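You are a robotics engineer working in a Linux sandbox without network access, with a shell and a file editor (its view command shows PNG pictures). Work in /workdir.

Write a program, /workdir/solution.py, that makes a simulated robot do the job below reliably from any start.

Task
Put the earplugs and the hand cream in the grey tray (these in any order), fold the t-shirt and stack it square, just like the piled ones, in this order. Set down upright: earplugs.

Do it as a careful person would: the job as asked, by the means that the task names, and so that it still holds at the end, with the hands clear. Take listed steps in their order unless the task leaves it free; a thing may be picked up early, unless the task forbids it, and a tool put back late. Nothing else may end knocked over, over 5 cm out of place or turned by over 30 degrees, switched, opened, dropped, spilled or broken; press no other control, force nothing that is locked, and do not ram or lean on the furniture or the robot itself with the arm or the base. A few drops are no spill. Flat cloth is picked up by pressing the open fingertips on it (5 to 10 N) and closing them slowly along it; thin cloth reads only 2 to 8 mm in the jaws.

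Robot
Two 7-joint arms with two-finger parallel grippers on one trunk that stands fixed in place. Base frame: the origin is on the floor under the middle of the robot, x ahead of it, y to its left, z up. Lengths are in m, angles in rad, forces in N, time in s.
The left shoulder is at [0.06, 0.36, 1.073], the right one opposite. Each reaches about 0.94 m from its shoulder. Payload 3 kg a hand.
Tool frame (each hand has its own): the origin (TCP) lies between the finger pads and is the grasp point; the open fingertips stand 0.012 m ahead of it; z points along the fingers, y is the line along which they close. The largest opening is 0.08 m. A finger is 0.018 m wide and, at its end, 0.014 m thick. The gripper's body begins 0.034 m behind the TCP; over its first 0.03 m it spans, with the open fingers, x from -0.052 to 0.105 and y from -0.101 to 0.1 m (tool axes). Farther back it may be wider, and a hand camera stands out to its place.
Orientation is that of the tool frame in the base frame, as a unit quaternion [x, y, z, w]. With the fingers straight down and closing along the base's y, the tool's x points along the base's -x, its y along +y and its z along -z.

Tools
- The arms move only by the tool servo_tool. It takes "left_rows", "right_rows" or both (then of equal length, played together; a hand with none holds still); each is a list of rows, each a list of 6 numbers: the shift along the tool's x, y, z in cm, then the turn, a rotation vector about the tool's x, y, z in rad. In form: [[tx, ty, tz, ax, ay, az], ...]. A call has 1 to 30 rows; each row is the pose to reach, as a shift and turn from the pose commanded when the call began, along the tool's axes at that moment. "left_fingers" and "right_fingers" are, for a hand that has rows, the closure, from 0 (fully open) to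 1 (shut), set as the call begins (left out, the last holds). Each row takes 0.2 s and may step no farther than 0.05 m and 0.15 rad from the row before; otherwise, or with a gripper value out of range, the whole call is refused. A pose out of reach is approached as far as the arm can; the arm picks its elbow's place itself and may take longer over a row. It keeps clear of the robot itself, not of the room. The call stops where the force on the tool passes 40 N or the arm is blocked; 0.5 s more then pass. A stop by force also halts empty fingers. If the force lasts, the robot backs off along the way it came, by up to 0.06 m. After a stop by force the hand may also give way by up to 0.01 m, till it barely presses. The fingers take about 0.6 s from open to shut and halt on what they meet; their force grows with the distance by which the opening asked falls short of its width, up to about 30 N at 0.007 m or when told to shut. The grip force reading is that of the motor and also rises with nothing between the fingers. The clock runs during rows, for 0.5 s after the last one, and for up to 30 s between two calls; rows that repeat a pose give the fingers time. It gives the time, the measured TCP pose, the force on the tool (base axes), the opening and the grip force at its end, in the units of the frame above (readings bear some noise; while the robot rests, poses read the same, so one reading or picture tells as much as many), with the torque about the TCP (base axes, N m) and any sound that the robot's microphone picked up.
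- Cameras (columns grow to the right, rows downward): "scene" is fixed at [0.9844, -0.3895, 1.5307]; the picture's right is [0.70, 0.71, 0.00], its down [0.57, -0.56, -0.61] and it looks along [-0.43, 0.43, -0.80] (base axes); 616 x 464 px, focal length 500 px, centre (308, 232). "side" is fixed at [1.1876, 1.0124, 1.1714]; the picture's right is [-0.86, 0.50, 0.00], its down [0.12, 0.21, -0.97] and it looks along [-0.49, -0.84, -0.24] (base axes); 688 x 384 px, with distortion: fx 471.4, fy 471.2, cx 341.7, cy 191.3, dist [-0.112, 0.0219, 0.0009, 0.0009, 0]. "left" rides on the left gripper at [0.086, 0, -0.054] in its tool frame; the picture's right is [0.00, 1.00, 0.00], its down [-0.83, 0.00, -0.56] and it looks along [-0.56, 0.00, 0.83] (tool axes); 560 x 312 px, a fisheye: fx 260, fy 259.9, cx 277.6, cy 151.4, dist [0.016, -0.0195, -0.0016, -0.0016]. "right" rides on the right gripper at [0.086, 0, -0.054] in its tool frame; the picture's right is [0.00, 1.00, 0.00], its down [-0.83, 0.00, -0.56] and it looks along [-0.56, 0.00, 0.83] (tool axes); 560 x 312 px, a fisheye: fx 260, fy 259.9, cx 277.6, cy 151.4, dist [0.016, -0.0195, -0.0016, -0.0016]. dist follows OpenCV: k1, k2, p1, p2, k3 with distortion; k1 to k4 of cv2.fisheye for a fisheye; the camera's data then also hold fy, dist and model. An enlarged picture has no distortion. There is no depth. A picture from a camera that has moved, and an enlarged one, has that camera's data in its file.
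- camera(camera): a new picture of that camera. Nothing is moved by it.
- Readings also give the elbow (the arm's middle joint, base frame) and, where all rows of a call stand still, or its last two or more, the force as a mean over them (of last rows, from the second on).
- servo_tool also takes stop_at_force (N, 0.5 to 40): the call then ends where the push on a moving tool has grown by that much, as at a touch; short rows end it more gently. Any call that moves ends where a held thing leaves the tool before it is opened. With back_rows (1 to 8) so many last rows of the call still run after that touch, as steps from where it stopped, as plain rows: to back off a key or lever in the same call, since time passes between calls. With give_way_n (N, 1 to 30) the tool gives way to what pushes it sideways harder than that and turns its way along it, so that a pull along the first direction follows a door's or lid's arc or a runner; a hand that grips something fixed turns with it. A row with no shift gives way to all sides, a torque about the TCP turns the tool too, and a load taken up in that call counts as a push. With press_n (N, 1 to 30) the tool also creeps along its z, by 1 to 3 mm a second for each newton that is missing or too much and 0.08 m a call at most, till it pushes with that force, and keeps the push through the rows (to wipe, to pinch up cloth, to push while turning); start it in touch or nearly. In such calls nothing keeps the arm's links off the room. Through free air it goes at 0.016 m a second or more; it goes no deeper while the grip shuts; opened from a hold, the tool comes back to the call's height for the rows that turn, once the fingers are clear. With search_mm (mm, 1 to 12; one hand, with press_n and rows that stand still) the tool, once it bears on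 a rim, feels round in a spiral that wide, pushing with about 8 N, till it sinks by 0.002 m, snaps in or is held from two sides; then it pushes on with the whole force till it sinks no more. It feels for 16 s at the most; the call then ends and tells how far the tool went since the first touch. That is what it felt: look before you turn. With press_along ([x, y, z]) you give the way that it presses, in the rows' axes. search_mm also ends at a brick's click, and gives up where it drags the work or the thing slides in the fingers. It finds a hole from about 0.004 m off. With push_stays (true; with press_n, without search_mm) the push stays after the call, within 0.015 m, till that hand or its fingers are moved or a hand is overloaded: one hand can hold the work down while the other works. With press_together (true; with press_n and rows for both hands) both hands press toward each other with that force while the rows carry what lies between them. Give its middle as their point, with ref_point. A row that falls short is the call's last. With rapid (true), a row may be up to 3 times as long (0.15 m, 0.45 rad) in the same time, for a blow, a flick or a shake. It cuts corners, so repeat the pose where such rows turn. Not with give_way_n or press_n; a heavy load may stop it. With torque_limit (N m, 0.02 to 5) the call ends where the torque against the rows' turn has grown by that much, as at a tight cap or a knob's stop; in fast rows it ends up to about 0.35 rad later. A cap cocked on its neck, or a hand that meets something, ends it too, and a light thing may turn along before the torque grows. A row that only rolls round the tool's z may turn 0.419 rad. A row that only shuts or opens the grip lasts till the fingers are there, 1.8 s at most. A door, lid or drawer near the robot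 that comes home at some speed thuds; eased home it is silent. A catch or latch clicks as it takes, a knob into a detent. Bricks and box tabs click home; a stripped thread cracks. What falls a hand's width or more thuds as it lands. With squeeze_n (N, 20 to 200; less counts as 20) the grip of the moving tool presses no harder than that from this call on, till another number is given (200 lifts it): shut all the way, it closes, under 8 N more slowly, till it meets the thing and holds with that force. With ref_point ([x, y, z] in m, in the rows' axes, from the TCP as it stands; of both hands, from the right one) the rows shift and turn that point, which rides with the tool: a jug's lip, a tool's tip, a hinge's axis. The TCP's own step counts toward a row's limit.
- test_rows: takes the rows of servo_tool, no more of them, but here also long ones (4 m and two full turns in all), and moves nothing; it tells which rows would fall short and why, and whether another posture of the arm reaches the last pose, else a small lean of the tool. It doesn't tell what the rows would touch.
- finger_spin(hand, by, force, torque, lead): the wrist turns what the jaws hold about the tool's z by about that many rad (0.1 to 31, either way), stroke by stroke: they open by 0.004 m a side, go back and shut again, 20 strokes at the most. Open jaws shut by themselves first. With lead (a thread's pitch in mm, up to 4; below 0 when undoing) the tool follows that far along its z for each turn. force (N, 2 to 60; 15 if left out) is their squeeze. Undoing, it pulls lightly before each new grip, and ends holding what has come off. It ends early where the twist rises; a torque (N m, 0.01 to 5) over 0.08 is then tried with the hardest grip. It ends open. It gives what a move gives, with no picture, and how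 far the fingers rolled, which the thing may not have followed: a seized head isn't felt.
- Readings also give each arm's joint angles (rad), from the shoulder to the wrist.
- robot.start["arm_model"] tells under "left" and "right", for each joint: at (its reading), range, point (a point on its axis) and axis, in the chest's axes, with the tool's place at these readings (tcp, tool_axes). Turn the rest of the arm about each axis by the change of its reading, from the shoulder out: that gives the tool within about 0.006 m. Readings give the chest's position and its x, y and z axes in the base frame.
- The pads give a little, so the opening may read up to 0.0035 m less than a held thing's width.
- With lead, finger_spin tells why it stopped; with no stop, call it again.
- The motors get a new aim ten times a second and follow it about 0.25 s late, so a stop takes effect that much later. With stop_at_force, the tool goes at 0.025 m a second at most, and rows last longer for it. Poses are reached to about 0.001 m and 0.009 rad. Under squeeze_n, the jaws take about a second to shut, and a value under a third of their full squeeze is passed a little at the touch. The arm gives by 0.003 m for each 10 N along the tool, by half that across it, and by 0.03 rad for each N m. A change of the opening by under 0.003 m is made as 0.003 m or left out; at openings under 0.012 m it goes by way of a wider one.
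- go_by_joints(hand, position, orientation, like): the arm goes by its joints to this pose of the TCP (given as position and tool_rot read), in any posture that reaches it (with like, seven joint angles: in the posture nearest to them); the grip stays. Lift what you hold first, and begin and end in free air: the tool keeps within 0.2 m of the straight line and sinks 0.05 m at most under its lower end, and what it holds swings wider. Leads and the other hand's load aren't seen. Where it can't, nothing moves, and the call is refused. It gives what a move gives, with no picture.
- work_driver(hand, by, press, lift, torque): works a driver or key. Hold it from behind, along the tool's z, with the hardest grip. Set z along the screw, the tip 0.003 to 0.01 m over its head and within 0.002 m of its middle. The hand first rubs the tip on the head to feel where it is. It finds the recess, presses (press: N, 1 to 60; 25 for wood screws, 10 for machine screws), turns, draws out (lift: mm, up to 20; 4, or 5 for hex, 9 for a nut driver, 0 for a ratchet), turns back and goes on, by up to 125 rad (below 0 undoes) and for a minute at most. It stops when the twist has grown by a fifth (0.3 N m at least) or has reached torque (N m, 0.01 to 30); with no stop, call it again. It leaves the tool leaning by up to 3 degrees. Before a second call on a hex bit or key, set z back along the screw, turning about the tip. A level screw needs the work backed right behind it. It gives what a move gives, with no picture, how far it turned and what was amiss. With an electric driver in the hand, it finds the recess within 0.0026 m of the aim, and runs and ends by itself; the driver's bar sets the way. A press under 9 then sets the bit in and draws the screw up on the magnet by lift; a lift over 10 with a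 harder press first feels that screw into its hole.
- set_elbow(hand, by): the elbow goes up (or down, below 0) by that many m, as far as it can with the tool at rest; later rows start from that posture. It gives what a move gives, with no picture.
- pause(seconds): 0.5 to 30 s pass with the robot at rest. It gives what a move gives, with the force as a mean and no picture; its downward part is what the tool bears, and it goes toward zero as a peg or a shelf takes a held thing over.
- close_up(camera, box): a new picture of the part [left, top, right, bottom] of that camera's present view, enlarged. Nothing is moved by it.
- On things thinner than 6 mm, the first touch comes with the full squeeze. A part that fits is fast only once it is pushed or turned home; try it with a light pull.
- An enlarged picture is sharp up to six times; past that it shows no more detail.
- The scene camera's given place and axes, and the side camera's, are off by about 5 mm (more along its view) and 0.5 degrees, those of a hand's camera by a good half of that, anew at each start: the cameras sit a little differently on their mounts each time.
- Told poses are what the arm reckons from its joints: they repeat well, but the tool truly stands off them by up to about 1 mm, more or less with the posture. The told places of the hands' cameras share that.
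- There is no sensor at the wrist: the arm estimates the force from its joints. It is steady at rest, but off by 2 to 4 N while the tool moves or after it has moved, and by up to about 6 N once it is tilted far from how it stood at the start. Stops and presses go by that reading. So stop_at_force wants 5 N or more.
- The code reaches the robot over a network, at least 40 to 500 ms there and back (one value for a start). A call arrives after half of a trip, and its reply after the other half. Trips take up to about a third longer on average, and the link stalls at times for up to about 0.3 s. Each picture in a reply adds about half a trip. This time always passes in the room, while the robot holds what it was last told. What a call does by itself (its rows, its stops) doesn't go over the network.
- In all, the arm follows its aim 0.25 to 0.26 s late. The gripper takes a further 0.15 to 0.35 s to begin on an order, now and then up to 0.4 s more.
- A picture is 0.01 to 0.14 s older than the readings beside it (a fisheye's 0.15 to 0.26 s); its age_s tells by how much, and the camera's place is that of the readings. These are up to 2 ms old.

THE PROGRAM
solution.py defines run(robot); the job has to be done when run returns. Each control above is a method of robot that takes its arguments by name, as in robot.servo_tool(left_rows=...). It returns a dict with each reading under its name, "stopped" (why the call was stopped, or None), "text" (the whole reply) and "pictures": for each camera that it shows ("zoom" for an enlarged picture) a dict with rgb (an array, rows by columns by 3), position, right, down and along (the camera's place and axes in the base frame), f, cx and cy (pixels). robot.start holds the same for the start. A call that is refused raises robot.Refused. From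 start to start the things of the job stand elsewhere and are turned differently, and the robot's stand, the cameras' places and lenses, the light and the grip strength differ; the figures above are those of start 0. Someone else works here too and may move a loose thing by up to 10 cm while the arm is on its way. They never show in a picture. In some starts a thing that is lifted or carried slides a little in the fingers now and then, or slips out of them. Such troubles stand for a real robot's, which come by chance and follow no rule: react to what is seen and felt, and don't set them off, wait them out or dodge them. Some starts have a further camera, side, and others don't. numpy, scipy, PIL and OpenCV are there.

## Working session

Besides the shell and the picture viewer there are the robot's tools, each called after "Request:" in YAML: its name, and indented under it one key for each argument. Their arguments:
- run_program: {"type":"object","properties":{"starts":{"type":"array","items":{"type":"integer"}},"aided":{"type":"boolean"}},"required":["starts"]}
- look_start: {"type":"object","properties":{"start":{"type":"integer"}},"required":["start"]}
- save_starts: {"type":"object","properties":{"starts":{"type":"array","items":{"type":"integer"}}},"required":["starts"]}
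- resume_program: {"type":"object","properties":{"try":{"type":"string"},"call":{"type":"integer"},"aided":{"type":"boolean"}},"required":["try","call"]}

Start 0 reads:
time_s: 0.0
left_position: [0.5536, 0.2556, 1.0503]
left_tool_rot: [0.0, 1.0, 0.0, 0.0]
left_ft_force: [0.0, 0.0, 0.0]
left_wrist_torque: [0.0, 0.0, 0.0]
left_opening: 0.0801
left_grip_force: 0.0
left_joint angles: [0.106, -0.105, 0.099, 2.248, 0.012, 0.998, 0.199]
left_elbow: [0.107, 0.3471, 1.3961]
right_position: [0.4799, -0.2497, 1.0589]
right_tool_rot: [0.001, 1.0, 0.0, 0.0]
right_ft_force: [0.0, 0.0, 0.0]
right_wrist_torque: [0.0, 0.0, 0.0]
right_opening: 0.0801
right_grip_force: 0.2
right_joint angles: [0.108, -0.33, 0.143, 2.454, 0.054, 1.016, 0.215]
right_elbow: [0.0342, -0.3509, 1.398]
chest position: [0.0002, 0.0001, 1.073]
chest axes: [[1.0, -0.0002, 0.0], [0.0002, 1.0, 0.0], [0.0, 0.0, 1.0]]
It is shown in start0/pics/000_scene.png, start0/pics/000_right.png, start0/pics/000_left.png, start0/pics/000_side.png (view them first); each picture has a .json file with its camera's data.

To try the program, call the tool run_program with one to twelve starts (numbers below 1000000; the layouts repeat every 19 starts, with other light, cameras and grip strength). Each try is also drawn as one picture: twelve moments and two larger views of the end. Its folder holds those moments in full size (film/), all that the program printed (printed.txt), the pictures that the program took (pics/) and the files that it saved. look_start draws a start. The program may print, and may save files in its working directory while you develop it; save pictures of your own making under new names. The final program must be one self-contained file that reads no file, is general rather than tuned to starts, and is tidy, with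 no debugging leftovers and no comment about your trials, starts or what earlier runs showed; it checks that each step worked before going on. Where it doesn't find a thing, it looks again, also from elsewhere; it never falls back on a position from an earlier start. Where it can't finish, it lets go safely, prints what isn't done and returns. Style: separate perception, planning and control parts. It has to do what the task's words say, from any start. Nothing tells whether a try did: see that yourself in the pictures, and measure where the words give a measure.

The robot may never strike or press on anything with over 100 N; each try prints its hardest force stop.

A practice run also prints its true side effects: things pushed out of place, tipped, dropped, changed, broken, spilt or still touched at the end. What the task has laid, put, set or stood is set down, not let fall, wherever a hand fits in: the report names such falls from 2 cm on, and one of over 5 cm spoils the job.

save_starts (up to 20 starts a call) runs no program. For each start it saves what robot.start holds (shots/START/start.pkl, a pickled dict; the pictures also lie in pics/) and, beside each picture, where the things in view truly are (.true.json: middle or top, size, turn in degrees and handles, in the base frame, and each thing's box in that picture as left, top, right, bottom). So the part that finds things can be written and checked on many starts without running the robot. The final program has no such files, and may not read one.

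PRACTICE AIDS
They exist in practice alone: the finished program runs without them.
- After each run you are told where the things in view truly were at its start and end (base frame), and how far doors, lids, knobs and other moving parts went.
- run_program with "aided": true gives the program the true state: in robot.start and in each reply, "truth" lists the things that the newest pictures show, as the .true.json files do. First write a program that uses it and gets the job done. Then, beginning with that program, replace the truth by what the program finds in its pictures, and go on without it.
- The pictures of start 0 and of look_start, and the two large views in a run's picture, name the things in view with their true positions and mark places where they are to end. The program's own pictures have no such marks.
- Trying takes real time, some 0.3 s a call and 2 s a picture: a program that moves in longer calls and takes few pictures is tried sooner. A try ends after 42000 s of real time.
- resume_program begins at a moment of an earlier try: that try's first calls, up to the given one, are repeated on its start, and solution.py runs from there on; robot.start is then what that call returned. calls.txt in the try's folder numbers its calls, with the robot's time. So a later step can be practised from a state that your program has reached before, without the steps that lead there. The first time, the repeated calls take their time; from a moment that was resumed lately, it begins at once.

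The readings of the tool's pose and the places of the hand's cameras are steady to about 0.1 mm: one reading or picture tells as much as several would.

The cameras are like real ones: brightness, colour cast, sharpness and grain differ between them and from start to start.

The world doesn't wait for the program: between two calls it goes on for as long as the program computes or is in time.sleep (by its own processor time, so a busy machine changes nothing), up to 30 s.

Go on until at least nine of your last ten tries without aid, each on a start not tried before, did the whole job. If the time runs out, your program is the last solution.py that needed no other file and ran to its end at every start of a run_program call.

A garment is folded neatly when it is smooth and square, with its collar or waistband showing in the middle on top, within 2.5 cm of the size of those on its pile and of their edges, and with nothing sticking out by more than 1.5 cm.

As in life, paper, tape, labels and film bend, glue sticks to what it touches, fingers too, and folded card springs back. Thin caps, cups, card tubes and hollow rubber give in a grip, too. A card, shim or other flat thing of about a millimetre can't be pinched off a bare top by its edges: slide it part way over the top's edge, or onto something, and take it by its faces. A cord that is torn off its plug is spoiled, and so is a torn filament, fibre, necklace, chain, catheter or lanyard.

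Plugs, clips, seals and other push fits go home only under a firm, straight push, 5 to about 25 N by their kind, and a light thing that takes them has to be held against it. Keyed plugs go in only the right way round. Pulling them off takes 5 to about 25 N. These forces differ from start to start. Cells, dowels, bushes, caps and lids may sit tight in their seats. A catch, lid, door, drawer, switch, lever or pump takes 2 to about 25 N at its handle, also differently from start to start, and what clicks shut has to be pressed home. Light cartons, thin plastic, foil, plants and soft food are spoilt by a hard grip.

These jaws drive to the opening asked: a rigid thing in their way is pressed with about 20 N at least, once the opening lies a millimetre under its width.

```bash
cd /workdir; ls -laR . | head -50; cat start0/pics/*.json; nproc; free -g; python3 -c "import cv2, numpy, scipy; print(cv2.__version__, numpy.__version__, scipy.__version__)"; pip list 2>/dev/null
```

```text
.:
total 16
drwxr-xr-x  4 agent agent 4096 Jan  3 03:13 .
drwxr-xr-x 22 root  root  4096 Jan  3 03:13 ..
drwxr-xr-x  2 agent agent 4096 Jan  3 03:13 pics
drwxr-xr-x  3 agent agent 4096 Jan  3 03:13 start0

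./pics:
total 8
drwxr-xr-x 2 agent agent 4096 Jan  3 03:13 .
drwxr-xr-x 4 agent agent 4096 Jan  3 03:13 ..

./start0:
total 12
drwxr-xr-x 3 agent agent 4096 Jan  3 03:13 .
drwxr-xr-x 4 agent agent 4096 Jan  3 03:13 ..
drwxr-xr-x 2 agent agent 4096 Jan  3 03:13 pics

./start0/pics:
total 1240
drwxr-xr-x 2 agent agent   4096 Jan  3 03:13 .
drwxr-xr-x 3 agent agent   4096 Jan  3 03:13 ..
-rw-r--r-- 1 agent agent    270 Jan  1  1970 000_left.json
-rw-r--r-- 1 agent agent 237965 Jan  1  1970 000_left.png
-rw-r--r-- 1 agent agent    268 Jan  1  1970 000_right.json
-rw-r--r-- 1 agent agent 239542 Jan  1  1970 000_right.png
-rw-r--r-- 1 agent agent    198 Jan  1  1970 000_scene.json
-rw-r--r-- 1 agent agent 353257 Jan  1  1970 000_scene.png
-rw-r--r-- 1 agent agent    274 Jan  1  1970 000_side.json
-rw-r--r-- 1 agent agent 404583 Jan  1  1970 000_side.png
{"position": [0.4674, 0.2564, 1.1044], "right": [-0.0009, 1.0, 0.0008], "down": [0.8271, 0.0002, 0.562], "along": [0.562, 0.0013, -0.8271], "f": 260.0, "cx": 277.6, "cy": 151.4, "fy": 259.9, "dist": [0.016, -0.0195, -0.0016, -0.0016], "model": "fisheye", "age_s": 0.197}{"position": [0.394, -0.249, 1.1133], "right": [-0.0004, 1.0, 0.001], "down": [0.827, -0.0002, 0.5622], "along": [0.5622, 0.001, -0.827], "f": 260.0, "cx": 277.6, "cy": 151.4, "fy": 259.9, "dist": [0.016, -0.0195, -0.0016, -0.0016], "model": "fisheye", "age_s": 0.192}{"position": [0.9844, -0.3895, 1.5307], "right": [0.7037, 0.7105, 0.0], "down": [0.5653, -0.5599, -0.6057], "along": [-0.4303, 0.4263, -0.7957], "f": 500.1, "cx": 308.0, "cy": 232.0, "age_s": 0.044}{"position": [1.1876, 1.0124, 1.1714], "right": [-0.8634, 0.5044, 0.0], "down": [0.1223, 0.2094, -0.9701], "along": [-0.4894, -0.8377, -0.2425], "f": 471.4, "cx": 341.7, "cy": 191.3, "fy": 471.2, "dist": [-0.112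, 0.0219, 0.0009, 0.0009, 0], "model": "radial", "age_s": 0.04}2
               total        used        free      shared  buff/cache   available
Mem:               3           0           3           0           0           3
Swap:              0           0           0
4.12.0 2.3.5 1.16.1
```

View /workdir/start0/pics/000_scene.png

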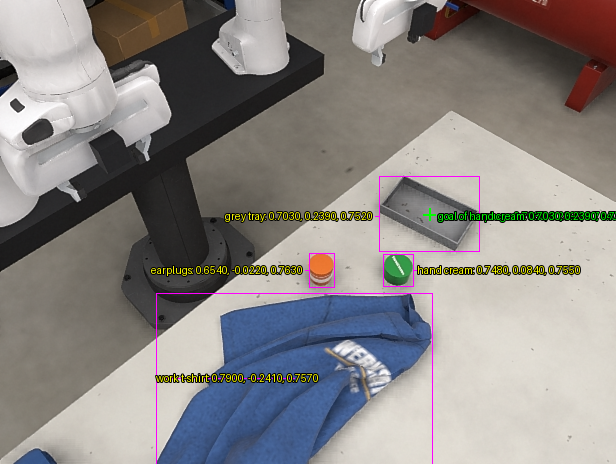

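View /workdir/start0/pics/000_right.png

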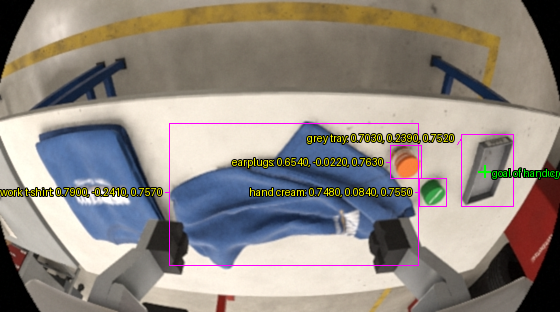

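View /workdir/start0/pics/000_left.png

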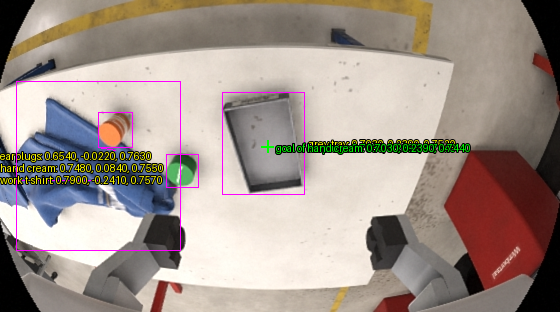

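View /workdir/start0/pics/000_side.png

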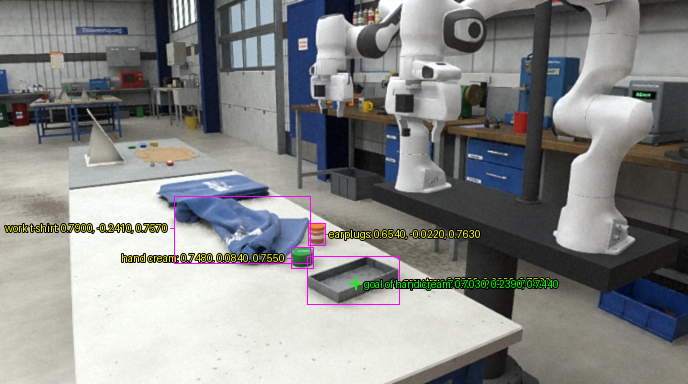

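Request:
save_starts:
  starts: [0,1,2,3,4,5,6,7,8,9,10,11,12,13,14,15,16,17,18]

```text
shots/0: start.pkl, pics/000_scene.true.json, pics/000_right.true.json, pics/000_left.true.json, pics/000_side.true.json
shots/1: start.pkl, pics/000_scene.true.json, pics/000_right.true.json, pics/000_left.true.json, pics/000_side.true.json
shots/2: start.pkl, pics/000_scene.true.json, pics/000_right.true.json, pics/000_left.true.json, pics/000_side.true.json
shots/3: start.pkl, pics/000_scene.true.json, pics/000_right.true.json, pics/000_left.true.json, pics/000_side.true.json
shots/4: start.pkl, pics/000_scene.true.json, pics/000_right.true.json, pics/000_left.true.json, pics/000_side.true.json
shots/5: start.pkl, pics/000_scene.true.json, pics/000_right.true.json, pics/000_left.true.json, pics/000_side.true.json
shots/6: start.pkl, pics/000_scene.true.json, pics/000_right.true.json, pics/000_left.true.json, pics/000_side.true.json
shots/7: start.pkl, pics/000_scene.true.json, pics/000_right.true.json, pics/000_left.true.json, pics/000_side.true.json
shots/8: start.pkl, pics/000_scene.true.json, pics/000_right.true.json, pics/000_left.true.json, pics/000_side.true.json
shots/9: start.pkl, pics/000_scene.true.json, pics/000_right.true.json, pics/000_left.true.json, pics/000_side.true.json
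shots/10: start.pkl, pics/000_scene.true.json, pics/000_right.true.json, pics/000_left.true.json, pics/000_side.true.json
shots/11: start.pkl, pics/000_scene.true.json, pics/000_right.true.json, pics/000_left.true.json, pics/000_side.true.json
shots/12: start.pkl, pics/000_scene.true.json, pics/000_right.true.json, pics/000_left.true.json, pics/000_side.true.json
shots/13: start.pkl, pics/000_scene.true.json, pics/000_right.true.json, pics/000_left.true.json, pics/000_side.true.json
shots/14: start.pkl, pics/000_scene.true.json, pics/000_right.true.json, pics/000_left.true.json, pics/000_side.true.json
shots/15: start.pkl, pics/000_scene.true.json, pics/000_right.true.json, pics/000_left.true.json, pics/000_side.true.json
shots/16: start.pkl, pics/000_scene.true.json, pics/000_right.true.json, pics/000_left.true.json, pics/000_side.true.json
shots/17: start.pkl, pics/000_scene.true.json, pics/000_right.true.json, pics/000_left.true.json, pics/000_side.true.json
shots/18: start.pkl, pics/000_scene.true.json, pics/000_right.true.json, pics/000_left.true.json, pics/000_side.true.json
```

```bash
cd /workdir; ls -la shots/0 shots/0/pics; for f in shots/0/pics/*.true.json; do echo $f; cat $f; echo; done; python3 -c "
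import pickle
d=pickle.load(open('shots/0/start.pkl','rb'))
for k,v in d.items():
    if k=='pictures':
        for c,p in v.items(): print(c,{a:(b if a!='rgb' else b.shape) for a,b in p.items()})
    else: print(k,v)
"; which gcc g++ cc clang; python3 --version; python3 -c "import mujoco" ; python3 -c "import numba"; python3 -c "import torch"; python3 -c "import matplotlib"; python3 -c "import skimage"; python3 -c "import sklearn"
```

```text
shots/0:
total 2656
drwxr-xr-x  3 agent agent    4096 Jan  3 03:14 .
drwxr-xr-x 21 agent agent    4096 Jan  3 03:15 ..
drwxr-xr-x  2 agent agent    4096 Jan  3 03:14 pics
-rw-r--r--  1 agent agent 2703738 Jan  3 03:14 start.pkl

shots/0/pics:
total 1280
drwxr-xr-x 2 agent agent   4096 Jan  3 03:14 .
drwxr-xr-x 3 agent agent   4096 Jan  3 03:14 ..
-rw-r--r-- 1 agent agent    270 Jan  1  1970 000_left.json
-rw-r--r-- 1 agent agent 243799 Jan  1  1970 000_left.png
-rw-r--r-- 1 agent agent    992 Jan  1  1970 000_left.true.json
-rw-r--r-- 1 agent agent    268 Jan  1  1970 000_right.json
-rw-r--r-- 1 agent agent 242873 Jan  1  1970 000_right.png
-rw-r--r-- 1 agent agent    996 Jan  1  1970 000_right.true.json
-rw-r--r-- 1 agent agent    198 Jan  1  1970 000_scene.json
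-rw-r--r-- 1 agent agent 360359 Jan  1  1970 000_scene.png
-rw-r--r-- 1 agent agent    996 Jan  1  1970 000_scene.true.json
-rw-r--r-- 1 agent agent    274 Jan  1  1970 000_side.json
-rw-r--r-- 1 agent agent 417629 Jan  1  1970 000_side.png
-rw-r--r-- 1 agent agent    996 Jan  1  1970 000_side.true.json
shots/0/pics/000_left.true.json
{"time_s": 0.0, "things": [{"name": "earplugs", "centre": [0.654, -0.022, 0.763], "size": [0.045, 0.045, 0.047], "yaw": -98.0, "tilt": 0, "foot_top_z": [0.74, 0.787], "box": [98, 112, 132, 147]}, {"name": "grey tray", "top": [0.703, 0.239, 0.744], "size": [0.088, 0.158], "yaw": -80.0}, {"name": "hand cream", "centre": [0.748, 0.084, 0.755], "size": [0.052, 0.052, 0.03], "yaw": -23.0, "tilt": 0, "foot_top_z": [0.74, 0.77], "box": [166, 154, 198, 187]}, {"name": "work t-shirt", "centre": [0.79, -0.241, 0.757], "corners": [[0.93, -0.44, 0.742], [0.865, 0.031, 0.749], [0.688, -0.045, 0.741], [0.742, -0.472, 0.749]], "top_z": 0.814, "own_corners": [[0.758, -0.388, 0.742], [0.78, -0.382, 0.741], [0.596, -0.181, 0.741], [0.687, -0.274, 0.746]], "lies_open": 0.32, "neck": [0.854, 0.012, 0.746], "box": [16, 81, 180, 250]}, {"name": "grey tray", "centre": [0.703, 0.239, 0.752], "size": [0.1, 0.17, 0.025], "yaw": -80.0, "tilt": 0, "foot_top_z": [0.74, 0.765], "box": [222, 92, 304, 194]}]}
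shots/0/pics/000_right.true.json
{"time_s": 0.0, "things": [{"name": "earplugs", "centre": [0.654, -0.022, 0.763], "size": [0.045, 0.045, 0.047], "yaw": -98.0, "tilt": 0, "foot_top_z": [0.74, 0.787], "box": [390, 145, 421, 178]}, {"name": "grey tray", "top": [0.703, 0.239, 0.744], "size": [0.088, 0.158], "yaw": -80.0}, {"name": "hand cream", "centre": [0.748, 0.084, 0.755], "size": [0.052, 0.052, 0.03], "yaw": -23.0, "tilt": 0, "foot_top_z": [0.74, 0.77], "box": [419, 178, 446, 206]}, {"name": "work t-shirt", "centre": [0.79, -0.241, 0.757], "corners": [[0.93, -0.44, 0.742], [0.865, 0.031, 0.749], [0.688, -0.045, 0.741], [0.742, -0.472, 0.749]], "top_z": 0.814, "own_corners": [[0.758, -0.388, 0.742], [0.78, -0.382, 0.741], [0.596, -0.181, 0.741], [0.687, -0.274, 0.746]], "lies_open": 0.32, "neck": [0.854, 0.012, 0.746], "box": [169, 123, 418, 265]}, {"name": "grey tray", "centre": [0.703, 0.239, 0.752], "size": [0.1, 0.17, 0.025], "yaw": -80.0, "tilt": 0, "foot_top_z": [0.74, 0.765], "box": [461, 134, 513, 206]}]}
shots/0/pics/000_scene.true.json
{"time_s": 0.0, "things": [{"name": "earplugs", "centre": [0.654, -0.022, 0.763], "size": [0.045, 0.045, 0.047], "yaw": -98.0, "tilt": 0, "foot_top_z": [0.74, 0.787], "box": [309, 253, 334, 287]}, {"name": "grey tray", "top": [0.703, 0.239, 0.744], "size": [0.088, 0.158], "yaw": -80.0}, {"name": "hand cream", "centre": [0.748, 0.084, 0.755], "size": [0.052, 0.052, 0.03], "yaw": -23.0, "tilt": 0, "foot_top_z": [0.74, 0.77], "box": [383, 254, 413, 286]}, {"name": "work t-shirt", "centre": [0.79, -0.241, 0.757], "corners": [[0.93, -0.44, 0.742], [0.865, 0.031, 0.749], [0.688, -0.045, 0.741], [0.742, -0.472, 0.749]], "top_z": 0.814, "own_corners": [[0.758, -0.388, 0.742], [0.78, -0.382, 0.741], [0.596, -0.181, 0.741], [0.687, -0.274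, 0.746]], "lies_open": 0.32, "neck": [0.854, 0.012, 0.746], "box": [156, 293, 432, 464]}, {"name": "grey tray", "centre": [0.703, 0.239, 0.752], "size": [0.1, 0.17, 0.025], "yaw": -80.0, "tilt": 0, "foot_top_z": [0.74, 0.765], "box": [379, 176, 479, 251]}]}
shots/0/pics/000_side.true.json
{"time_s": 0.0, "things": [{"name": "earplugs", "centre": [0.654, -0.022, 0.763], "size": [0.045, 0.045, 0.047], "yaw": -98.0, "tilt": 0, "foot_top_z": [0.74, 0.787], "box": [308, 223, 325, 245]}, {"name": "grey tray", "top": [0.703, 0.239, 0.744], "size": [0.088, 0.158], "yaw": -80.0}, {"name": "hand cream", "centre": [0.748, 0.084, 0.755], "size": [0.052, 0.052, 0.03], "yaw": -23.0, "tilt": 0, "foot_top_z": [0.74, 0.77], "box": [291, 247, 313, 268]}, {"name": "work t-shirt", "centre": [0.79, -0.241, 0.757], "corners": [[0.93, -0.44, 0.742], [0.865, 0.031, 0.749], [0.688, -0.045, 0.741], [0.742, -0.472, 0.749]], "top_z": 0.814, "own_corners": [[0.758, -0.388, 0.742], [0.78, -0.382, 0.741], [0.596, -0.181, 0.741], [0.687, -0.274, 0.746]], "lies_open": 0.32, "neck": [0.854, 0.012, 0.746], "box": [174, 196, 310, 263]}, {"name": "grey tray", "centre": [0.703, 0.239, 0.752], "size": [0.1, 0.17, 0.025], "yaw": -80.0, "tilt": 0, "foot_top_z": [0.74, 0.765], "box": [307, 256, 399, 304]}]}
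stopped None
text time_s: 0.0
left_position: [0.5536, 0.2556, 1.0503]
left_tool_rot: [0.0, 1.0, 0.0, 0.0]
left_ft_force: [0.0, 0.0, 0.0]
left_wrist_torque: [0.0, 0.0, 0.0]
left_opening: 0.0801
left_grip_force: 0.0
left_joint angles: [0.106, -0.105, 0.099, 2.248, 0.012, 0.998, 0.199]
left_elbow: [0.107, 0.3471, 1.3961]
right_position: [0.4799, -0.2497, 1.0589]
right_tool_rot: [0.001, 1.0, 0.0, 0.0]
right_ft_force: [0.0, 0.0, 0.0]
right_wrist_torque: [0.0, 0.0, 0.0]
right_opening: 0.0801
right_grip_force: 0.2
right_joint angles: [0.108, -0.33, 0.143, 2.454, 0.054, 1.016, 0.215]
right_elbow: [0.0342, -0.3509, 1.398]
chest position: [0.0002, 0.0001, 1.073]
chest axes: [[1.0, -0.0002, 0.0], [0.0002, 1.0, 0.0], [0.0, 0.0, 1.0]]
time_s 0.0
left_position [0.5536, 0.2556, 1.0503]
left_tool_rot [0.0, 1.0, 0.0, 0.0]
left_ft_force [0.0, 0.0, 0.0]
left_wrist_torque [0.0, 0.0, 0.0]
left_opening 0.0801
left_grip_force 0.0
left_joint angles [0.106, -0.105, 0.099, 2.248, 0.012, 0.998, 0.199]
left_elbow [0.107, 0.3471, 1.3961]
right_position [0.4799, -0.2497, 1.0589]
right_tool_rot [0.001, 1.0, 0.0, 0.0]
right_ft_force [0.0, 0.0, 0.0]
right_wrist_torque [0.0, 0.0, 0.0]
right_opening 0.0801
right_grip_force 0.2
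right_joint angles [0.108, -0.33, 0.143, 2.454, 0.054, 1.016, 0.215]
right_elbow [0.0342, -0.3509, 1.398]
chest position [0.0002, 0.0001, 1.073]
chest axes [[1.0, -0.0002, 0.0], [0.0002, 1.0, 0.0], [0.0, 0.0, 1.0]]
scene {'position': array([ 0.9844, -0.3895,  1.5307]), 'right': array([0.7037, 0.7105, 0.    ]), 'down': array([ 0.5653, -0.5599, -0.6057]), 'along': array([-0.4303,  0.4263, -0.7957]), 'f': 500.1, 'cx': 308.0, 'cy': 232.0, 'age_s': 0.044, 'rgb': (464, 616, 3)}
right {'position': array([ 0.394 , -0.249 ,  1.1133]), 'right': array([-4.e-04,  1.e+00,  1.e-03]), 'down': array([ 8.270e-01, -2.000e-04,  5.622e-01]), 'along': array([ 0.5622,  0.001 , -0.827 ]), 'f': 260.0, 'cx': 277.6, 'cy': 151.4, 'fy': 259.9, 'dist': array([ 0.016 , -0.0195, -0.0016, -0.0016]), 'model': 'fisheye', 'age_s': 0.192, 'rgb': (312, 560, 3)}
left {'position': array([0.4674, 0.2564, 1.1044]), 'right': array([-9.e-04,  1.e+00,  8.e-04]), 'down': array([8.271e-01, 2.000e-04, 5.620e-01]), 'along': array([ 0.562 ,  0.0013, -0.8271]), 'f': 260.0, 'cx': 277.6, 'cy': 151.4, 'fy': 259.9, 'dist': array([ 0.016 , -0.0195, -0.0016, -0.0016]), 'model': 'fisheye', 'age_s': 0.197, 'rgb': (312, 560, 3)}
side {'position': array([1.1876, 1.0124, 1.1714]), 'right': array([-0.8634,  0.5044,  0.    ]), 'down': array([ 0.1223,  0.2094, -0.9701]), 'along': array([-0.4894, -0.8377, -0.2425]), 'f': 471.4, 'cx': 341.7, 'cy': 191.3, 'fy': 471.2, 'dist': array([-0.112 ,  0.0219,  0.0009,  0.0009,  0.    ]), 'model': 'radial', 'age_s': 0.04, 'rgb': (384, 688, 3)}
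arm_model {'left': {'at': [0.10681, -0.10559, 0.09966, 2.24798, 0.01239, 0.99885, 0.19897], 'range': [[-2.86234, 2.86234], [-1.72788, 1.72788], [-2.86234, 2.86234], [0.10472, 3.03687], [-2.86234, 2.86234], [-0.57596, 3.12414], [-3.64774, 2.07694]], 'point': [[0.06, 0.36, 0.0], [0.06, 0.36, 0.0], [0.0269, 0.3635, 0.3142], [0.1072, 0.3467, 0.3229], [0.4672, 0.273, 0.1844], [0.4672, 0.273, 0.1844], [0.5535, 0.2556, 0.0774]], 'axis': [[0.0, 0.0, -1.0], [0.1065, 0.9943, 0.0], [0.1048, -0.0112, -0.9944], [0.2044, 0.9788, 0.0105], [-0.8242, 0.1663, 0.5413], [0.1978, 0.9802, 0.0], [0.0, 0.0, 1.0]], 'slides': [False, False, False, False, False, False, False], 'tcp': [0.5535, 0.2556, -0.0226], 'tool_axes': [[-1.0, 0.0001, 0.0], [0.0001, 1.0, 0.0], [0.0, 0.0, -1.0]]}, 'right': {'at': [0.10769, -0.33039, 0.14242, 2.45411, 0.05445, 1.01526, 0.2145], 'range': [[-2.86234, 2.86234], [-1.72788, 1.72788], [-2.86234, 2.86234], [0.10472, 3.03687], [-2.86234, 2.86234], [-0.57596, 3.12414], [-3.64774, 2.07694]], 'point': [[0.06, -0.36, 0.0], [0.06, -0.36, 0.0], [-0.0419, -0.371, 0.2989], [0.0336, -0.3511, 0.3254], [0.394, -0.2682, 0.1929], [0.394, -0.2682, 0.1929], [0.48, -0.2495, 0.0859]], 'axis': [[0.0, 0.0, 1.0], [-0.1074, 0.9942, 0.0], [-0.3225, -0.0348, 0.9459], [-0.2399, 0.9697, -0.046], [0.8303, 0.1803, -0.5273], [-0.2122, 0.9772, 0.0001], [0.0, 0.0001, -1.0]], 'slides': [False, False, False, False, False, False, False], 'tcp': [0.48, -0.2495, -0.0141], 'tool_axes': [[-1.0, 0.0007, 0.0], [0.0007, 1.0, 0.0001], [0.0, 0.0001, -1.0]]}}
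Python 3.13.15which: no gcc in (/usr/local/sbin:/usr/local/bin:/usr/sbin:/usr/bin:/sbin:/bin)
which: no g++ in (/usr/local/sbin:/usr/local/bin:/usr/sbin:/usr/bin:/sbin:/bin)
which: no cc in (/usr/local/sbin:/usr/local/bin:/usr/sbin:/usr/bin:/sbin:/bin)
which: no clang in (/usr/local/sbin:/usr/local/bin:/usr/sbin:/usr/bin:/sbin:/bin)
Traceback (most recent call last):
  File "<string>", line 1, in <module>
    import numba
ModuleNotFoundError: No module named 'numba'
Traceback (most recent call last):
  File "<string>", line 1, in <module>
    import torch
ModuleNotFoundError: No module named 'torch'
Traceback (most recent call last):
  File "<string>", line 1, in <module>
    import matplotlib
ModuleNotFoundError: No module named 'matplotlib'
Traceback (most recent call last):
  File "<string>", line 1, in <module>
    import skimage
ModuleNotFoundError: No module named 'skimage'
Traceback (most recent call last):
  File "<string>", line 1, in <module>
    import sklearn
ModuleNotFoundError: No module named 'sklearn'
```

```bash
cd /workdir; mkdir -p dev v; python3 - <<'E'
import json,glob,pickle
for s in range(19):
    th={}
    for f in sorted(glob.glob(f'shots/{s}/pics/*.true.json')):
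        for t in json.load(open(f))['things']:
            t.pop('box',None)
            th[(t['name'],'top' in t)]=t
    d=pickle.load(open(f'shots/{s}/start.pkl','rb'))
    print('==',s,d['left_position'],d['right_position'],d['chest position'],d['pictures']['scene']['position'],d['pictures']['scene']['along'])
    for k,t in th.items():
        if not k[1]: print('  ',' '.join(f'{a}={b}' for a,b in t.items()).replace(', ',','))
E
python3 - <<'E'
import cv2,numpy as np
for cam in ['scene','right','left','side']:
    ims=[cv2.imread(f'/workdir/shots/{s}/pics/000_{cam}.png') for s in range(19)]
    print(cam,set(i.shape for i in ims))
    h,w=ims[0].shape[:2]
    ims=[cv2.resize(i,(w,h)) for i in ims]
    for s,i in enumerate(ims): cv2.putText(i,str(s),(5,25),0,0.9,(0,255,255),2)
    ims.append(ims[0]*0)
    for k in range(2):
        sub=ims[k*10:k*10+10]+[ims[-1]]*2
        cv2.imwrite(f'/workdir/v/all_{cam}{k}.png',np.vstack([np.hstack(sub[r*3:r*3+3]) for r in range(4)]))
E
```

```text
== 0 [0.5536, 0.2556, 1.0503] [0.4799, -0.2497, 1.0589] [0.0002, 0.0001, 1.073] [ 0.9844 -0.3895  1.5307] [-0.4303  0.4263 -0.7957]
   name=earplugs centre=[0.654,-0.022,0.763] size=[0.045,0.045,0.047] yaw=-98.0 tilt=0 foot_top_z=[0.74,0.787]
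   name=hand cream centre=[0.748,0.084,0.755] size=[0.052,0.052,0.03] yaw=-23.0 tilt=0 foot_top_z=[0.74,0.77]
   name=work t-shirt centre=[0.79,-0.241,0.757] corners=[[0.93,-0.44,0.742],[0.865,0.031,0.749],[0.688,-0.045,0.741],[0.742,-0.472,0.749]] top_z=0.814 own_corners=[[0.758,-0.388,0.742],[0.78,-0.382,0.741],[0.596,-0.181,0.741],[0.687,-0.274,0.746]] lies_open=0.32 neck=[0.854,0.012,0.746]
   name=grey tray centre=[0.703,0.239,0.752] size=[0.1,0.17,0.025] yaw=-80.0 tilt=0 foot_top_z=[0.74,0.765]
== 1 [0.5196, 0.3037, 1.0612] [0.5039, -0.1565, 1.0392] [0.0001, -0.0, 1.0729] [ 1.132  -0.2494  1.4812] [-0.5938  0.3364 -0.7309]
   name=earplugs centre=[0.695,0.133,0.763] size=[0.045,0.045,0.047] yaw=73.0 tilt=0 foot_top_z=[0.74,0.787]
   name=hand cream centre=[0.826,0.143,0.755] size=[0.052,0.052,0.03] yaw=-92.0 tilt=0 foot_top_z=[0.74,0.77]
   name=work t-shirt centre=[0.79,-0.191,0.757] corners=[[0.93,-0.39,0.742],[0.865,0.081,0.749],[0.688,0.005,0.741],[0.742,-0.422,0.749]] top_z=0.814 own_corners=[[0.758,-0.338,0.742],[0.78,-0.332,0.741],[0.596,-0.131,0.741],[0.687,-0.224,0.746]] lies_open=0.32 neck=[0.854,0.062,0.746]
   name=grey tray centre=[0.749,0.291,0.752] size=[0.1,0.17,0.025] yaw=-111.0 tilt=0 foot_top_z=[0.74,0.765]
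== 2 [0.5301, 0.2081, 1.0285] [0.4636, -0.2546, 1.0564] [-0.0, 0.0002, 1.0729] [ 0.7858 -0.4667  1.57  ] [-0.2438  0.4913 -0.8361]
   name=earplugs centre=[0.732,0.127,0.763] size=[0.045,0.045,0.047] yaw=-65.0 tilt=0 foot_top_z=[0.74,0.787]
   name=hand cream centre=[0.617,-0.008,0.755] size=[0.052,0.052,0.03] yaw=-104.0 tilt=0 foot_top_z=[0.74,0.77]
   name=work t-shirt centre=[0.79,-0.241,0.757] corners=[[0.93,-0.44,0.742],[0.865,0.031,0.749],[0.688,-0.045,0.741],[0.742,-0.472,0.749]] top_z=0.814 own_corners=[[0.758,-0.388,0.742],[0.78,-0.382,0.741],[0.596,-0.181,0.741],[0.687,-0.274,0.746]] lies_open=0.32 neck=[0.854,0.012,0.746]
   name=grey tray centre=[0.722,0.231,0.752] size=[0.1,0.17,0.025] yaw=-95.0 tilt=0 foot_top_z=[0.74,0.765]
== 3 [0.5538, 0.152, 1.069] [0.6047, -0.3357, 1.0672] [0.0001, -0.0001, 1.0729] [0.9135 0.424  1.5227] [-0.3089 -0.549  -0.7767]
   name=earplugs centre=[0.603,-0.047,0.763] size=[0.045,0.045,0.047] yaw=-114.0 tilt=0 foot_top_z=[0.74,0.787]
   name=hand cream centre=[0.71,0.01,0.755] size=[0.052,0.052,0.03] yaw=18.0 tilt=0 foot_top_z=[0.74,0.77]
   name=work t-shirt centre=[0.79,-0.291,0.757] corners=[[0.93,-0.49,0.742],[0.865,-0.019,0.749],[0.688,-0.095,0.741],[0.742,-0.522,0.749]] top_z=0.814 own_corners=[[0.758,-0.438,0.742],[0.78,-0.432,0.741],[0.596,-0.231,0.741],[0.687,-0.324,0.746]] lies_open=0.32 neck=[0.854,-0.038,0.746]
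   name=grey tray centre=[0.799,0.187,0.752] size=[0.1,0.17,0.025] yaw=-117.0 tilt=0 foot_top_z=[0.74,0.765]
== 4 [0.478, 0.2675, 1.0278] [0.6267, -0.1667, 1.0639] [0.0002, 0.0, 1.0731] [1.222  0.2169 1.4497] [-0.7125 -0.1851 -0.6768]
   name=earplugs centre=[0.665,0.151,0.763] size=[0.045,0.045,0.047] yaw=-108.0 tilt=0 foot_top_z=[0.74,0.787]
   name=hand cream centre=[0.786,0.206,0.755] size=[0.052,0.052,0.03] yaw=-165.0 tilt=0 foot_top_z=[0.74,0.77]
   name=work t-shirt centre=[0.79,-0.141,0.757] corners=[[0.93,-0.34,0.742],[0.865,0.131,0.749],[0.688,0.055,0.741],[0.742,-0.372,0.749]] top_z=0.814 own_corners=[[0.758,-0.288,0.742],[0.78,-0.282,0.741],[0.596,-0.081,0.741],[0.687,-0.174,0.746]] lies_open=0.32 neck=[0.854,0.112,0.746]
   name=grey tray centre=[0.677,0.341,0.752] size=[0.1,0.17,0.025] yaw=-81.0 tilt=0 foot_top_z=[0.74,0.765]
== 5 [0.5817, 0.3312, 0.9929] [0.6189, -0.137, 1.0468] [0.0, -0.0, 1.0731] [ 1.1162 -0.3438  1.3723] [-0.5834  0.4973 -0.6422]
   name=earplugs centre=[0.615,0.191,0.763] size=[0.045,0.045,0.047] yaw=-97.0 tilt=0 foot_top_z=[0.74,0.787]
   name=hand cream centre=[0.7,0.216,0.755] size=[0.052,0.052,0.03] yaw=-97.0 tilt=0 foot_top_z=[0.74,0.77]
   name=work t-shirt centre=[0.79,-0.141,0.757] corners=[[0.93,-0.34,0.742],[0.865,0.131,0.749],[0.688,0.055,0.741],[0.742,-0.372,0.749]] top_z=0.814 own_corners=[[0.758,-0.288,0.742],[0.78,-0.282,0.741],[0.596,-0.081,0.741],[0.687,-0.174,0.746]] lies_open=0.32 neck=[0.854,0.112,0.746]
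   name=grey tray centre=[0.741,0.364,0.752] size=[0.1,0.17,0.025] yaw=-64.0 tilt=0 foot_top_z=[0.74,0.765]
== 6 [0.5483, 0.101, 1.0456] [0.5222, -0.3288, 1.0274] [0.0001, -0.0001, 1.0732] [0.9947 0.2644 1.5743] [-0.4319 -0.3761 -0.8198]
   name=earplugs centre=[0.629,-0.076,0.763] size=[0.045,0.045,0.047] yaw=23.0 tilt=0 foot_top_z=[0.74,0.787]
   name=hand cream centre=[0.687,0.001,0.755] size=[0.052,0.052,0.03] yaw=177.0 tilt=0 foot_top_z=[0.74,0.77]
   name=work t-shirt centre=[0.79,-0.291,0.757] corners=[[0.93,-0.49,0.742],[0.865,-0.019,0.749],[0.688,-0.095,0.741],[0.742,-0.522,0.749]] top_z=0.814 own_corners=[[0.758,-0.438,0.742],[0.78,-0.432,0.741],[0.596,-0.231,0.741],[0.687,-0.324,0.746]] lies_open=0.32 neck=[0.854,-0.038,0.746]
   name=grey tray centre=[0.709,0.187,0.752] size=[0.1,0.17,0.025] yaw=-104.0 tilt=0 foot_top_z=[0.74,0.765]
== 7 [0.5673, 0.1545, 1.0346] [0.5011, -0.2565, 1.0549] [-0.0002, 0.0001, 1.0728] [ 1.0933 -0.3998  1.4322] [-0.5719  0.4304 -0.6983]
   name=earplugs centre=[0.607,0.073,0.763] size=[0.045,0.045,0.047] yaw=159.0 tilt=0 foot_top_z=[0.74,0.787]
   name=hand cream centre=[0.619,-0.01,0.755] size=[0.052,0.052,0.03] yaw=-116.0 tilt=0 foot_top_z=[0.74,0.77]
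   name=work t-shirt centre=[0.79,-0.241,0.757] corners=[[0.93,-0.44,0.742],[0.865,0.031,0.749],[0.688,-0.045,0.741],[0.742,-0.472,0.749]] top_z=0.814 own_corners=[[0.758,-0.388,0.742],[0.78,-0.382,0.741],[0.596,-0.181,0.741],[0.687,-0.274,0.746]] lies_open=0.32 neck=[0.854,0.012,0.746]
   name=grey tray centre=[0.708,0.238,0.752] size=[0.1,0.17,0.025] yaw=-92.0 tilt=0 foot_top_z=[0.74,0.765]
== 8 [0.5386, 0.1481, 1.0204] [0.5554, -0.2883, 1.0696] [0.0001, 0.0001, 1.073] [ 1.3978 -0.5827  1.5415] [-0.657   0.4809 -0.5805]
   name=earplugs centre=[0.728,0.065,0.763] size=[0.045,0.045,0.047] yaw=14.0 tilt=0 foot_top_z=[0.74,0.787]
   name=hand cream centre=[0.634,0.041,0.755] size=[0.052,0.052,0.03] yaw=178.0 tilt=0 foot_top_z=[0.74,0.77]
   name=work t-shirt centre=[0.79,-0.241,0.757] corners=[[0.93,-0.44,0.742],[0.865,0.031,0.749],[0.688,-0.045,0.741],[0.742,-0.472,0.749]] top_z=0.814 own_corners=[[0.758,-0.388,0.742],[0.78,-0.382,0.741],[0.596,-0.181,0.741],[0.687,-0.274,0.746]] lies_open=0.32 neck=[0.854,0.012,0.746]
   name=grey tray centre=[0.764,0.245,0.752] size=[0.1,0.17,0.025] yaw=-97.0 tilt=0 foot_top_z=[0.74,0.765]
== 9 [0.4909, 0.21, 1.072] [0.5091, -0.3119, 1.0335] [0.0, 0.0001, 1.073] [ 1.3135 -0.2333  1.3449] [-0.7901  0.255  -0.5574]
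   name=earplugs centre=[0.639,-0.041,0.763] size=[0.045,0.045,0.047] yaw=42.0 tilt=0 foot_top_z=[0.74,0.787]
   name=hand cream centre=[0.771,0.092,0.755] size=[0.052,0.052,0.03] yaw=-168.0 tilt=0 foot_top_z=[0.74,0.77]
   name=work t-shirt centre=[0.79,-0.291,0.757] corners=[[0.93,-0.49,0.742],[0.865,-0.019,0.749],[0.688,-0.095,0.741],[0.742,-0.522,0.749]] top_z=0.814 own_corners=[[0.758,-0.438,0.742],[0.78,-0.432,0.741],[0.596,-0.231,0.741],[0.687,-0.324,0.746]] lies_open=0.32 neck=[0.854,-0.038,0.746]
== 10 [0.652, 0.2241, 1.0015] [0.4857, -0.2869, 1.0091] [-0.0001, 0.0, 1.073] [ 1.137  -0.2714  1.503 ] [-0.6023  0.273  -0.7501]
   name=earplugs centre=[0.613,0.059,0.763] size=[0.045,0.045,0.047] yaw=1.0 tilt=0 foot_top_z=[0.74,0.787]
   name=hand cream centre=[0.765,0.05,0.755] size=[0.052,0.052,0.03] yaw=58.0 tilt=0 foot_top_z=[0.74,0.77]
   name=work t-shirt centre=[0.79,-0.291,0.757] corners=[[0.93,-0.49,0.742],[0.865,-0.019,0.749],[0.688,-0.095,0.741],[0.742,-0.522,0.749]] top_z=0.814 own_corners=[[0.758,-0.438,0.742],[0.78,-0.432,0.741],[0.596,-0.231,0.741],[0.687,-0.324,0.746]] lies_open=0.32 neck=[0.854,-0.038,0.746]
   name=grey tray centre=[0.754,0.183,0.752] size=[0.1,0.17,0.025] yaw=-96.0 tilt=0 foot_top_z=[0.74,0.765]
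== 11 [0.5076, 0.241, 1.0138] [0.6058, -0.2041, 1.0524] [-0.0002, 0.0, 1.0729] [ 1.0329 -0.4215  1.4728] [-0.4594  0.4875 -0.7425]
   name=earplugs centre=[0.61,0.093,0.763] size=[0.045,0.045,0.047] yaw=175.0 tilt=0 foot_top_z=[0.74,0.787]
   name=hand cream centre=[0.782,0.098,0.755] size=[0.052,0.052,0.03] yaw=-66.0 tilt=0 foot_top_z=[0.74,0.77]
   name=work t-shirt centre=[0.79,-0.241,0.757] corners=[[0.93,-0.44,0.742],[0.865,0.031,0.749],[0.688,-0.045,0.741],[0.742,-0.472,0.749]] top_z=0.814 own_corners=[[0.758,-0.388,0.742],[0.78,-0.382,0.741],[0.596,-0.181,0.741],[0.687,-0.274,0.746]] lies_open=0.32 neck=[0.854,0.012,0.746]
   name=grey tray centre=[0.767,0.256,0.752] size=[0.1,0.17,0.025] yaw=-93.0 tilt=0 foot_top_z=[0.74,0.765]
== 12 [0.5897, 0.278, 1.0831] [0.5072, -0.1805, 1.0157] [0.0, -0.0002, 1.0731] [ 1.2941 -0.0036  1.3549] [-0.8248 -0.0234 -0.5649]
   name=earplugs centre=[0.597,0.07,0.763] size=[0.045,0.045,0.047] yaw=-34.0 tilt=0 foot_top_z=[0.74,0.787]
   name=hand cream centre=[0.678,0.067,0.755] size=[0.052,0.052,0.03] yaw=160.0 tilt=0 foot_top_z=[0.74,0.77]
   name=work t-shirt centre=[0.79,-0.241,0.757] corners=[[0.93,-0.44,0.742],[0.865,0.031,0.749],[0.688,-0.045,0.741],[0.742,-0.472,0.749]] top_z=0.814 own_corners=[[0.758,-0.388,0.742],[0.78,-0.382,0.741],[0.596,-0.181,0.741],[0.687,-0.274,0.746]] lies_open=0.32 neck=[0.854,0.012,0.746]
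   name=grey tray centre=[0.658,0.227,0.752] size=[0.1,0.17,0.025] yaw=-78.0 tilt=0 foot_top_z=[0.74,0.765]
== 13 [0.6418, 0.2584, 0.9964] [0.5301, -0.2191, 1.0367] [-0.0, 0.0001, 1.073] [1.2074 0.0338 1.4962] [-0.6596 -0.0618 -0.7491]
   name=earplugs centre=[0.586,0.101,0.763] size=[0.045,0.045,0.047] yaw=-82.0 tilt=0 foot_top_z=[0.74,0.787]
   name=hand cream centre=[0.797,0.098,0.755] size=[0.052,0.052,0.03] yaw=12.0 tilt=0 foot_top_z=[0.74,0.77]
   name=work t-shirt centre=[0.79,-0.241,0.757] corners=[[0.93,-0.44,0.742],[0.865,0.031,0.749],[0.688,-0.045,0.741],[0.742,-0.472,0.749]] top_z=0.814 own_corners=[[0.758,-0.388,0.742],[0.78,-0.382,0.741],[0.596,-0.181,0.741],[0.687,-0.274,0.746]] lies_open=0.32 neck=[0.854,0.012,0.746]
   name=grey tray centre=[0.814,0.237,0.752] size=[0.1,0.17,0.025] yaw=-72.0 tilt=0 foot_top_z=[0.74,0.765]
== 14 [0.57, 0.237, 1.0454] [0.6069, -0.2937, 1.091] [-0.0, -0.0, 1.073] [ 1.1376 -0.0415  1.5755] [-0.5936 -0.0128 -0.8046]
   name=earplugs centre=[0.6,0.01,0.763] size=[0.045,0.045,0.047] yaw=109.0 tilt=0 foot_top_z=[0.74,0.787]
   name=hand cream centre=[0.687,0.074,0.755] size=[0.052,0.052,0.03] yaw=-47.0 tilt=0 foot_top_z=[0.74,0.77]
   name=work t-shirt centre=[0.79,-0.291,0.757] corners=[[0.93,-0.49,0.742],[0.865,-0.019,0.749],[0.688,-0.095,0.741],[0.742,-0.522,0.749]] top_z=0.814 own_corners=[[0.758,-0.438,0.742],[0.78,-0.432,0.741],[0.596,-0.231,0.741],[0.687,-0.324,0.746]] lies_open=0.32 neck=[0.854,-0.038,0.746]
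   name=grey tray centre=[0.784,0.215,0.752] size=[0.1,0.17,0.025] yaw=-112.0 tilt=0 foot_top_z=[0.74,0.765]
== 15 [0.6157, 0.3281, 1.0593] [0.5344, -0.1834, 0.9907] [0.0001, 0.0001, 1.0729] [1.14   0.1705 1.549 ] [-0.5617 -0.1665 -0.8104]
   name=earplugs centre=[0.6,0.184,0.763] size=[0.045,0.045,0.047] yaw=-35.0 tilt=0 foot_top_z=[0.74,0.787]
   name=hand cream centre=[0.726,0.168,0.755] size=[0.052,0.052,0.03] yaw=162.0 tilt=0 foot_top_z=[0.74,0.77]
   name=work t-shirt centre=[0.79,-0.191,0.757] corners=[[0.93,-0.39,0.742],[0.865,0.081,0.749],[0.688,0.005,0.741],[0.742,-0.422,0.749]] top_z=0.814 own_corners=[[0.758,-0.338,0.742],[0.78,-0.332,0.741],[0.596,-0.131,0.741],[0.687,-0.224,0.746]] lies_open=0.32 neck=[0.854,0.062,0.746]
   name=grey tray centre=[0.792,0.315,0.752] size=[0.1,0.17,0.025] yaw=-79.0 tilt=0 foot_top_z=[0.74,0.765]
== 16 [0.4943, 0.1975, 1.0164] [0.5981, -0.2761, 1.0124] [-0.0001, -0.0, 1.073] [ 1.0417 -0.4901  1.4   ] [-0.4842  0.569  -0.6647]
   name=earplugs centre=[0.603,0.159,0.763] size=[0.045,0.045,0.047] yaw=-19.0 tilt=0 foot_top_z=[0.74,0.787]
   name=hand cream centre=[0.683,0.085,0.755] size=[0.052,0.052,0.03] yaw=10.0 tilt=0 foot_top_z=[0.74,0.77]
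   name=work t-shirt centre=[0.79,-0.241,0.757] corners=[[0.93,-0.44,0.742],[0.865,0.031,0.749],[0.688,-0.045,0.741],[0.742,-0.472,0.749]] top_z=0.814 own_corners=[[0.758,-0.388,0.742],[0.78,-0.382,0.741],[0.596,-0.181,0.741],[0.687,-0.274,0.746]] lies_open=0.32 neck=[0.854,0.012,0.746]
   name=grey tray centre=[0.76,0.27,0.752] size=[0.1,0.17,0.025] yaw=-86.0 tilt=0 foot_top_z=[0.74,0.765]
== 17 [0.6199, 0.3062, 1.0111] [0.5666, -0.096, 1.0111] [-0.0003, -0.0, 1.0731] [ 1.049  -0.7222  1.6068] [-0.3542  0.681  -0.641 ]
   name=earplugs centre=[0.635,0.217,0.763] size=[0.045,0.045,0.047] yaw=-117.0 tilt=0 foot_top_z=[0.74,0.787]
   name=hand cream centre=[0.735,0.216,0.755] size=[0.052,0.052,0.03] yaw=11.0 tilt=0 foot_top_z=[0.74,0.77]
   name=work t-shirt centre=[0.79,-0.141,0.757] corners=[[0.93,-0.34,0.742],[0.865,0.131,0.749],[0.688,0.055,0.741],[0.742,-0.372,0.749]] top_z=0.814 own_corners=[[0.758,-0.288,0.742],[0.78,-0.282,0.741],[0.596,-0.081,0.741],[0.687,-0.174,0.746]] lies_open=0.32 neck=[0.854,0.112,0.746]
   name=grey tray centre=[0.752,0.375,0.752] size=[0.1,0.17,0.025] yaw=-68.0 tilt=0 foot_top_z=[0.74,0.765]
== 18 [0.6043, 0.1323, 1.0679] [0.6109, -0.3138, 1.0562] [-0.0001, -0.0001, 1.0731] [ 1.1661 -0.035   1.5189] [-0.648  -0.0497 -0.76  ]
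   name=earplugs centre=[0.61,0.075,0.763] size=[0.045,0.045,0.047] yaw=-83.0 tilt=0 foot_top_z=[0.74,0.787]
   name=hand cream centre=[0.618,-0.027,0.755] size=[0.052,0.052,0.03] yaw=0.0 tilt=0 foot_top_z=[0.74,0.77]
   name=work t-shirt centre=[0.79,-0.291,0.757] corners=[[0.93,-0.49,0.742],[0.865,-0.019,0.749],[0.688,-0.095,0.741],[0.742,-0.522,0.749]] top_z=0.814 own_corners=[[0.758,-0.438,0.742],[0.78,-0.432,0.741],[0.596,-0.231,0.741],[0.687,-0.324,0.746]] lies_open=0.32 neck=[0.854,-0.038,0.746]
   name=grey tray centre=[0.771,0.18,0.752] size=[0.1,0.17,0.025] yaw=-99.0 tilt=0 foot_top_z=[0.74,0.765]
scene {(464, 616, 3)}
right {(312, 560, 3)}
left {(312, 560, 3)}
side {(384, 688, 3)}
```

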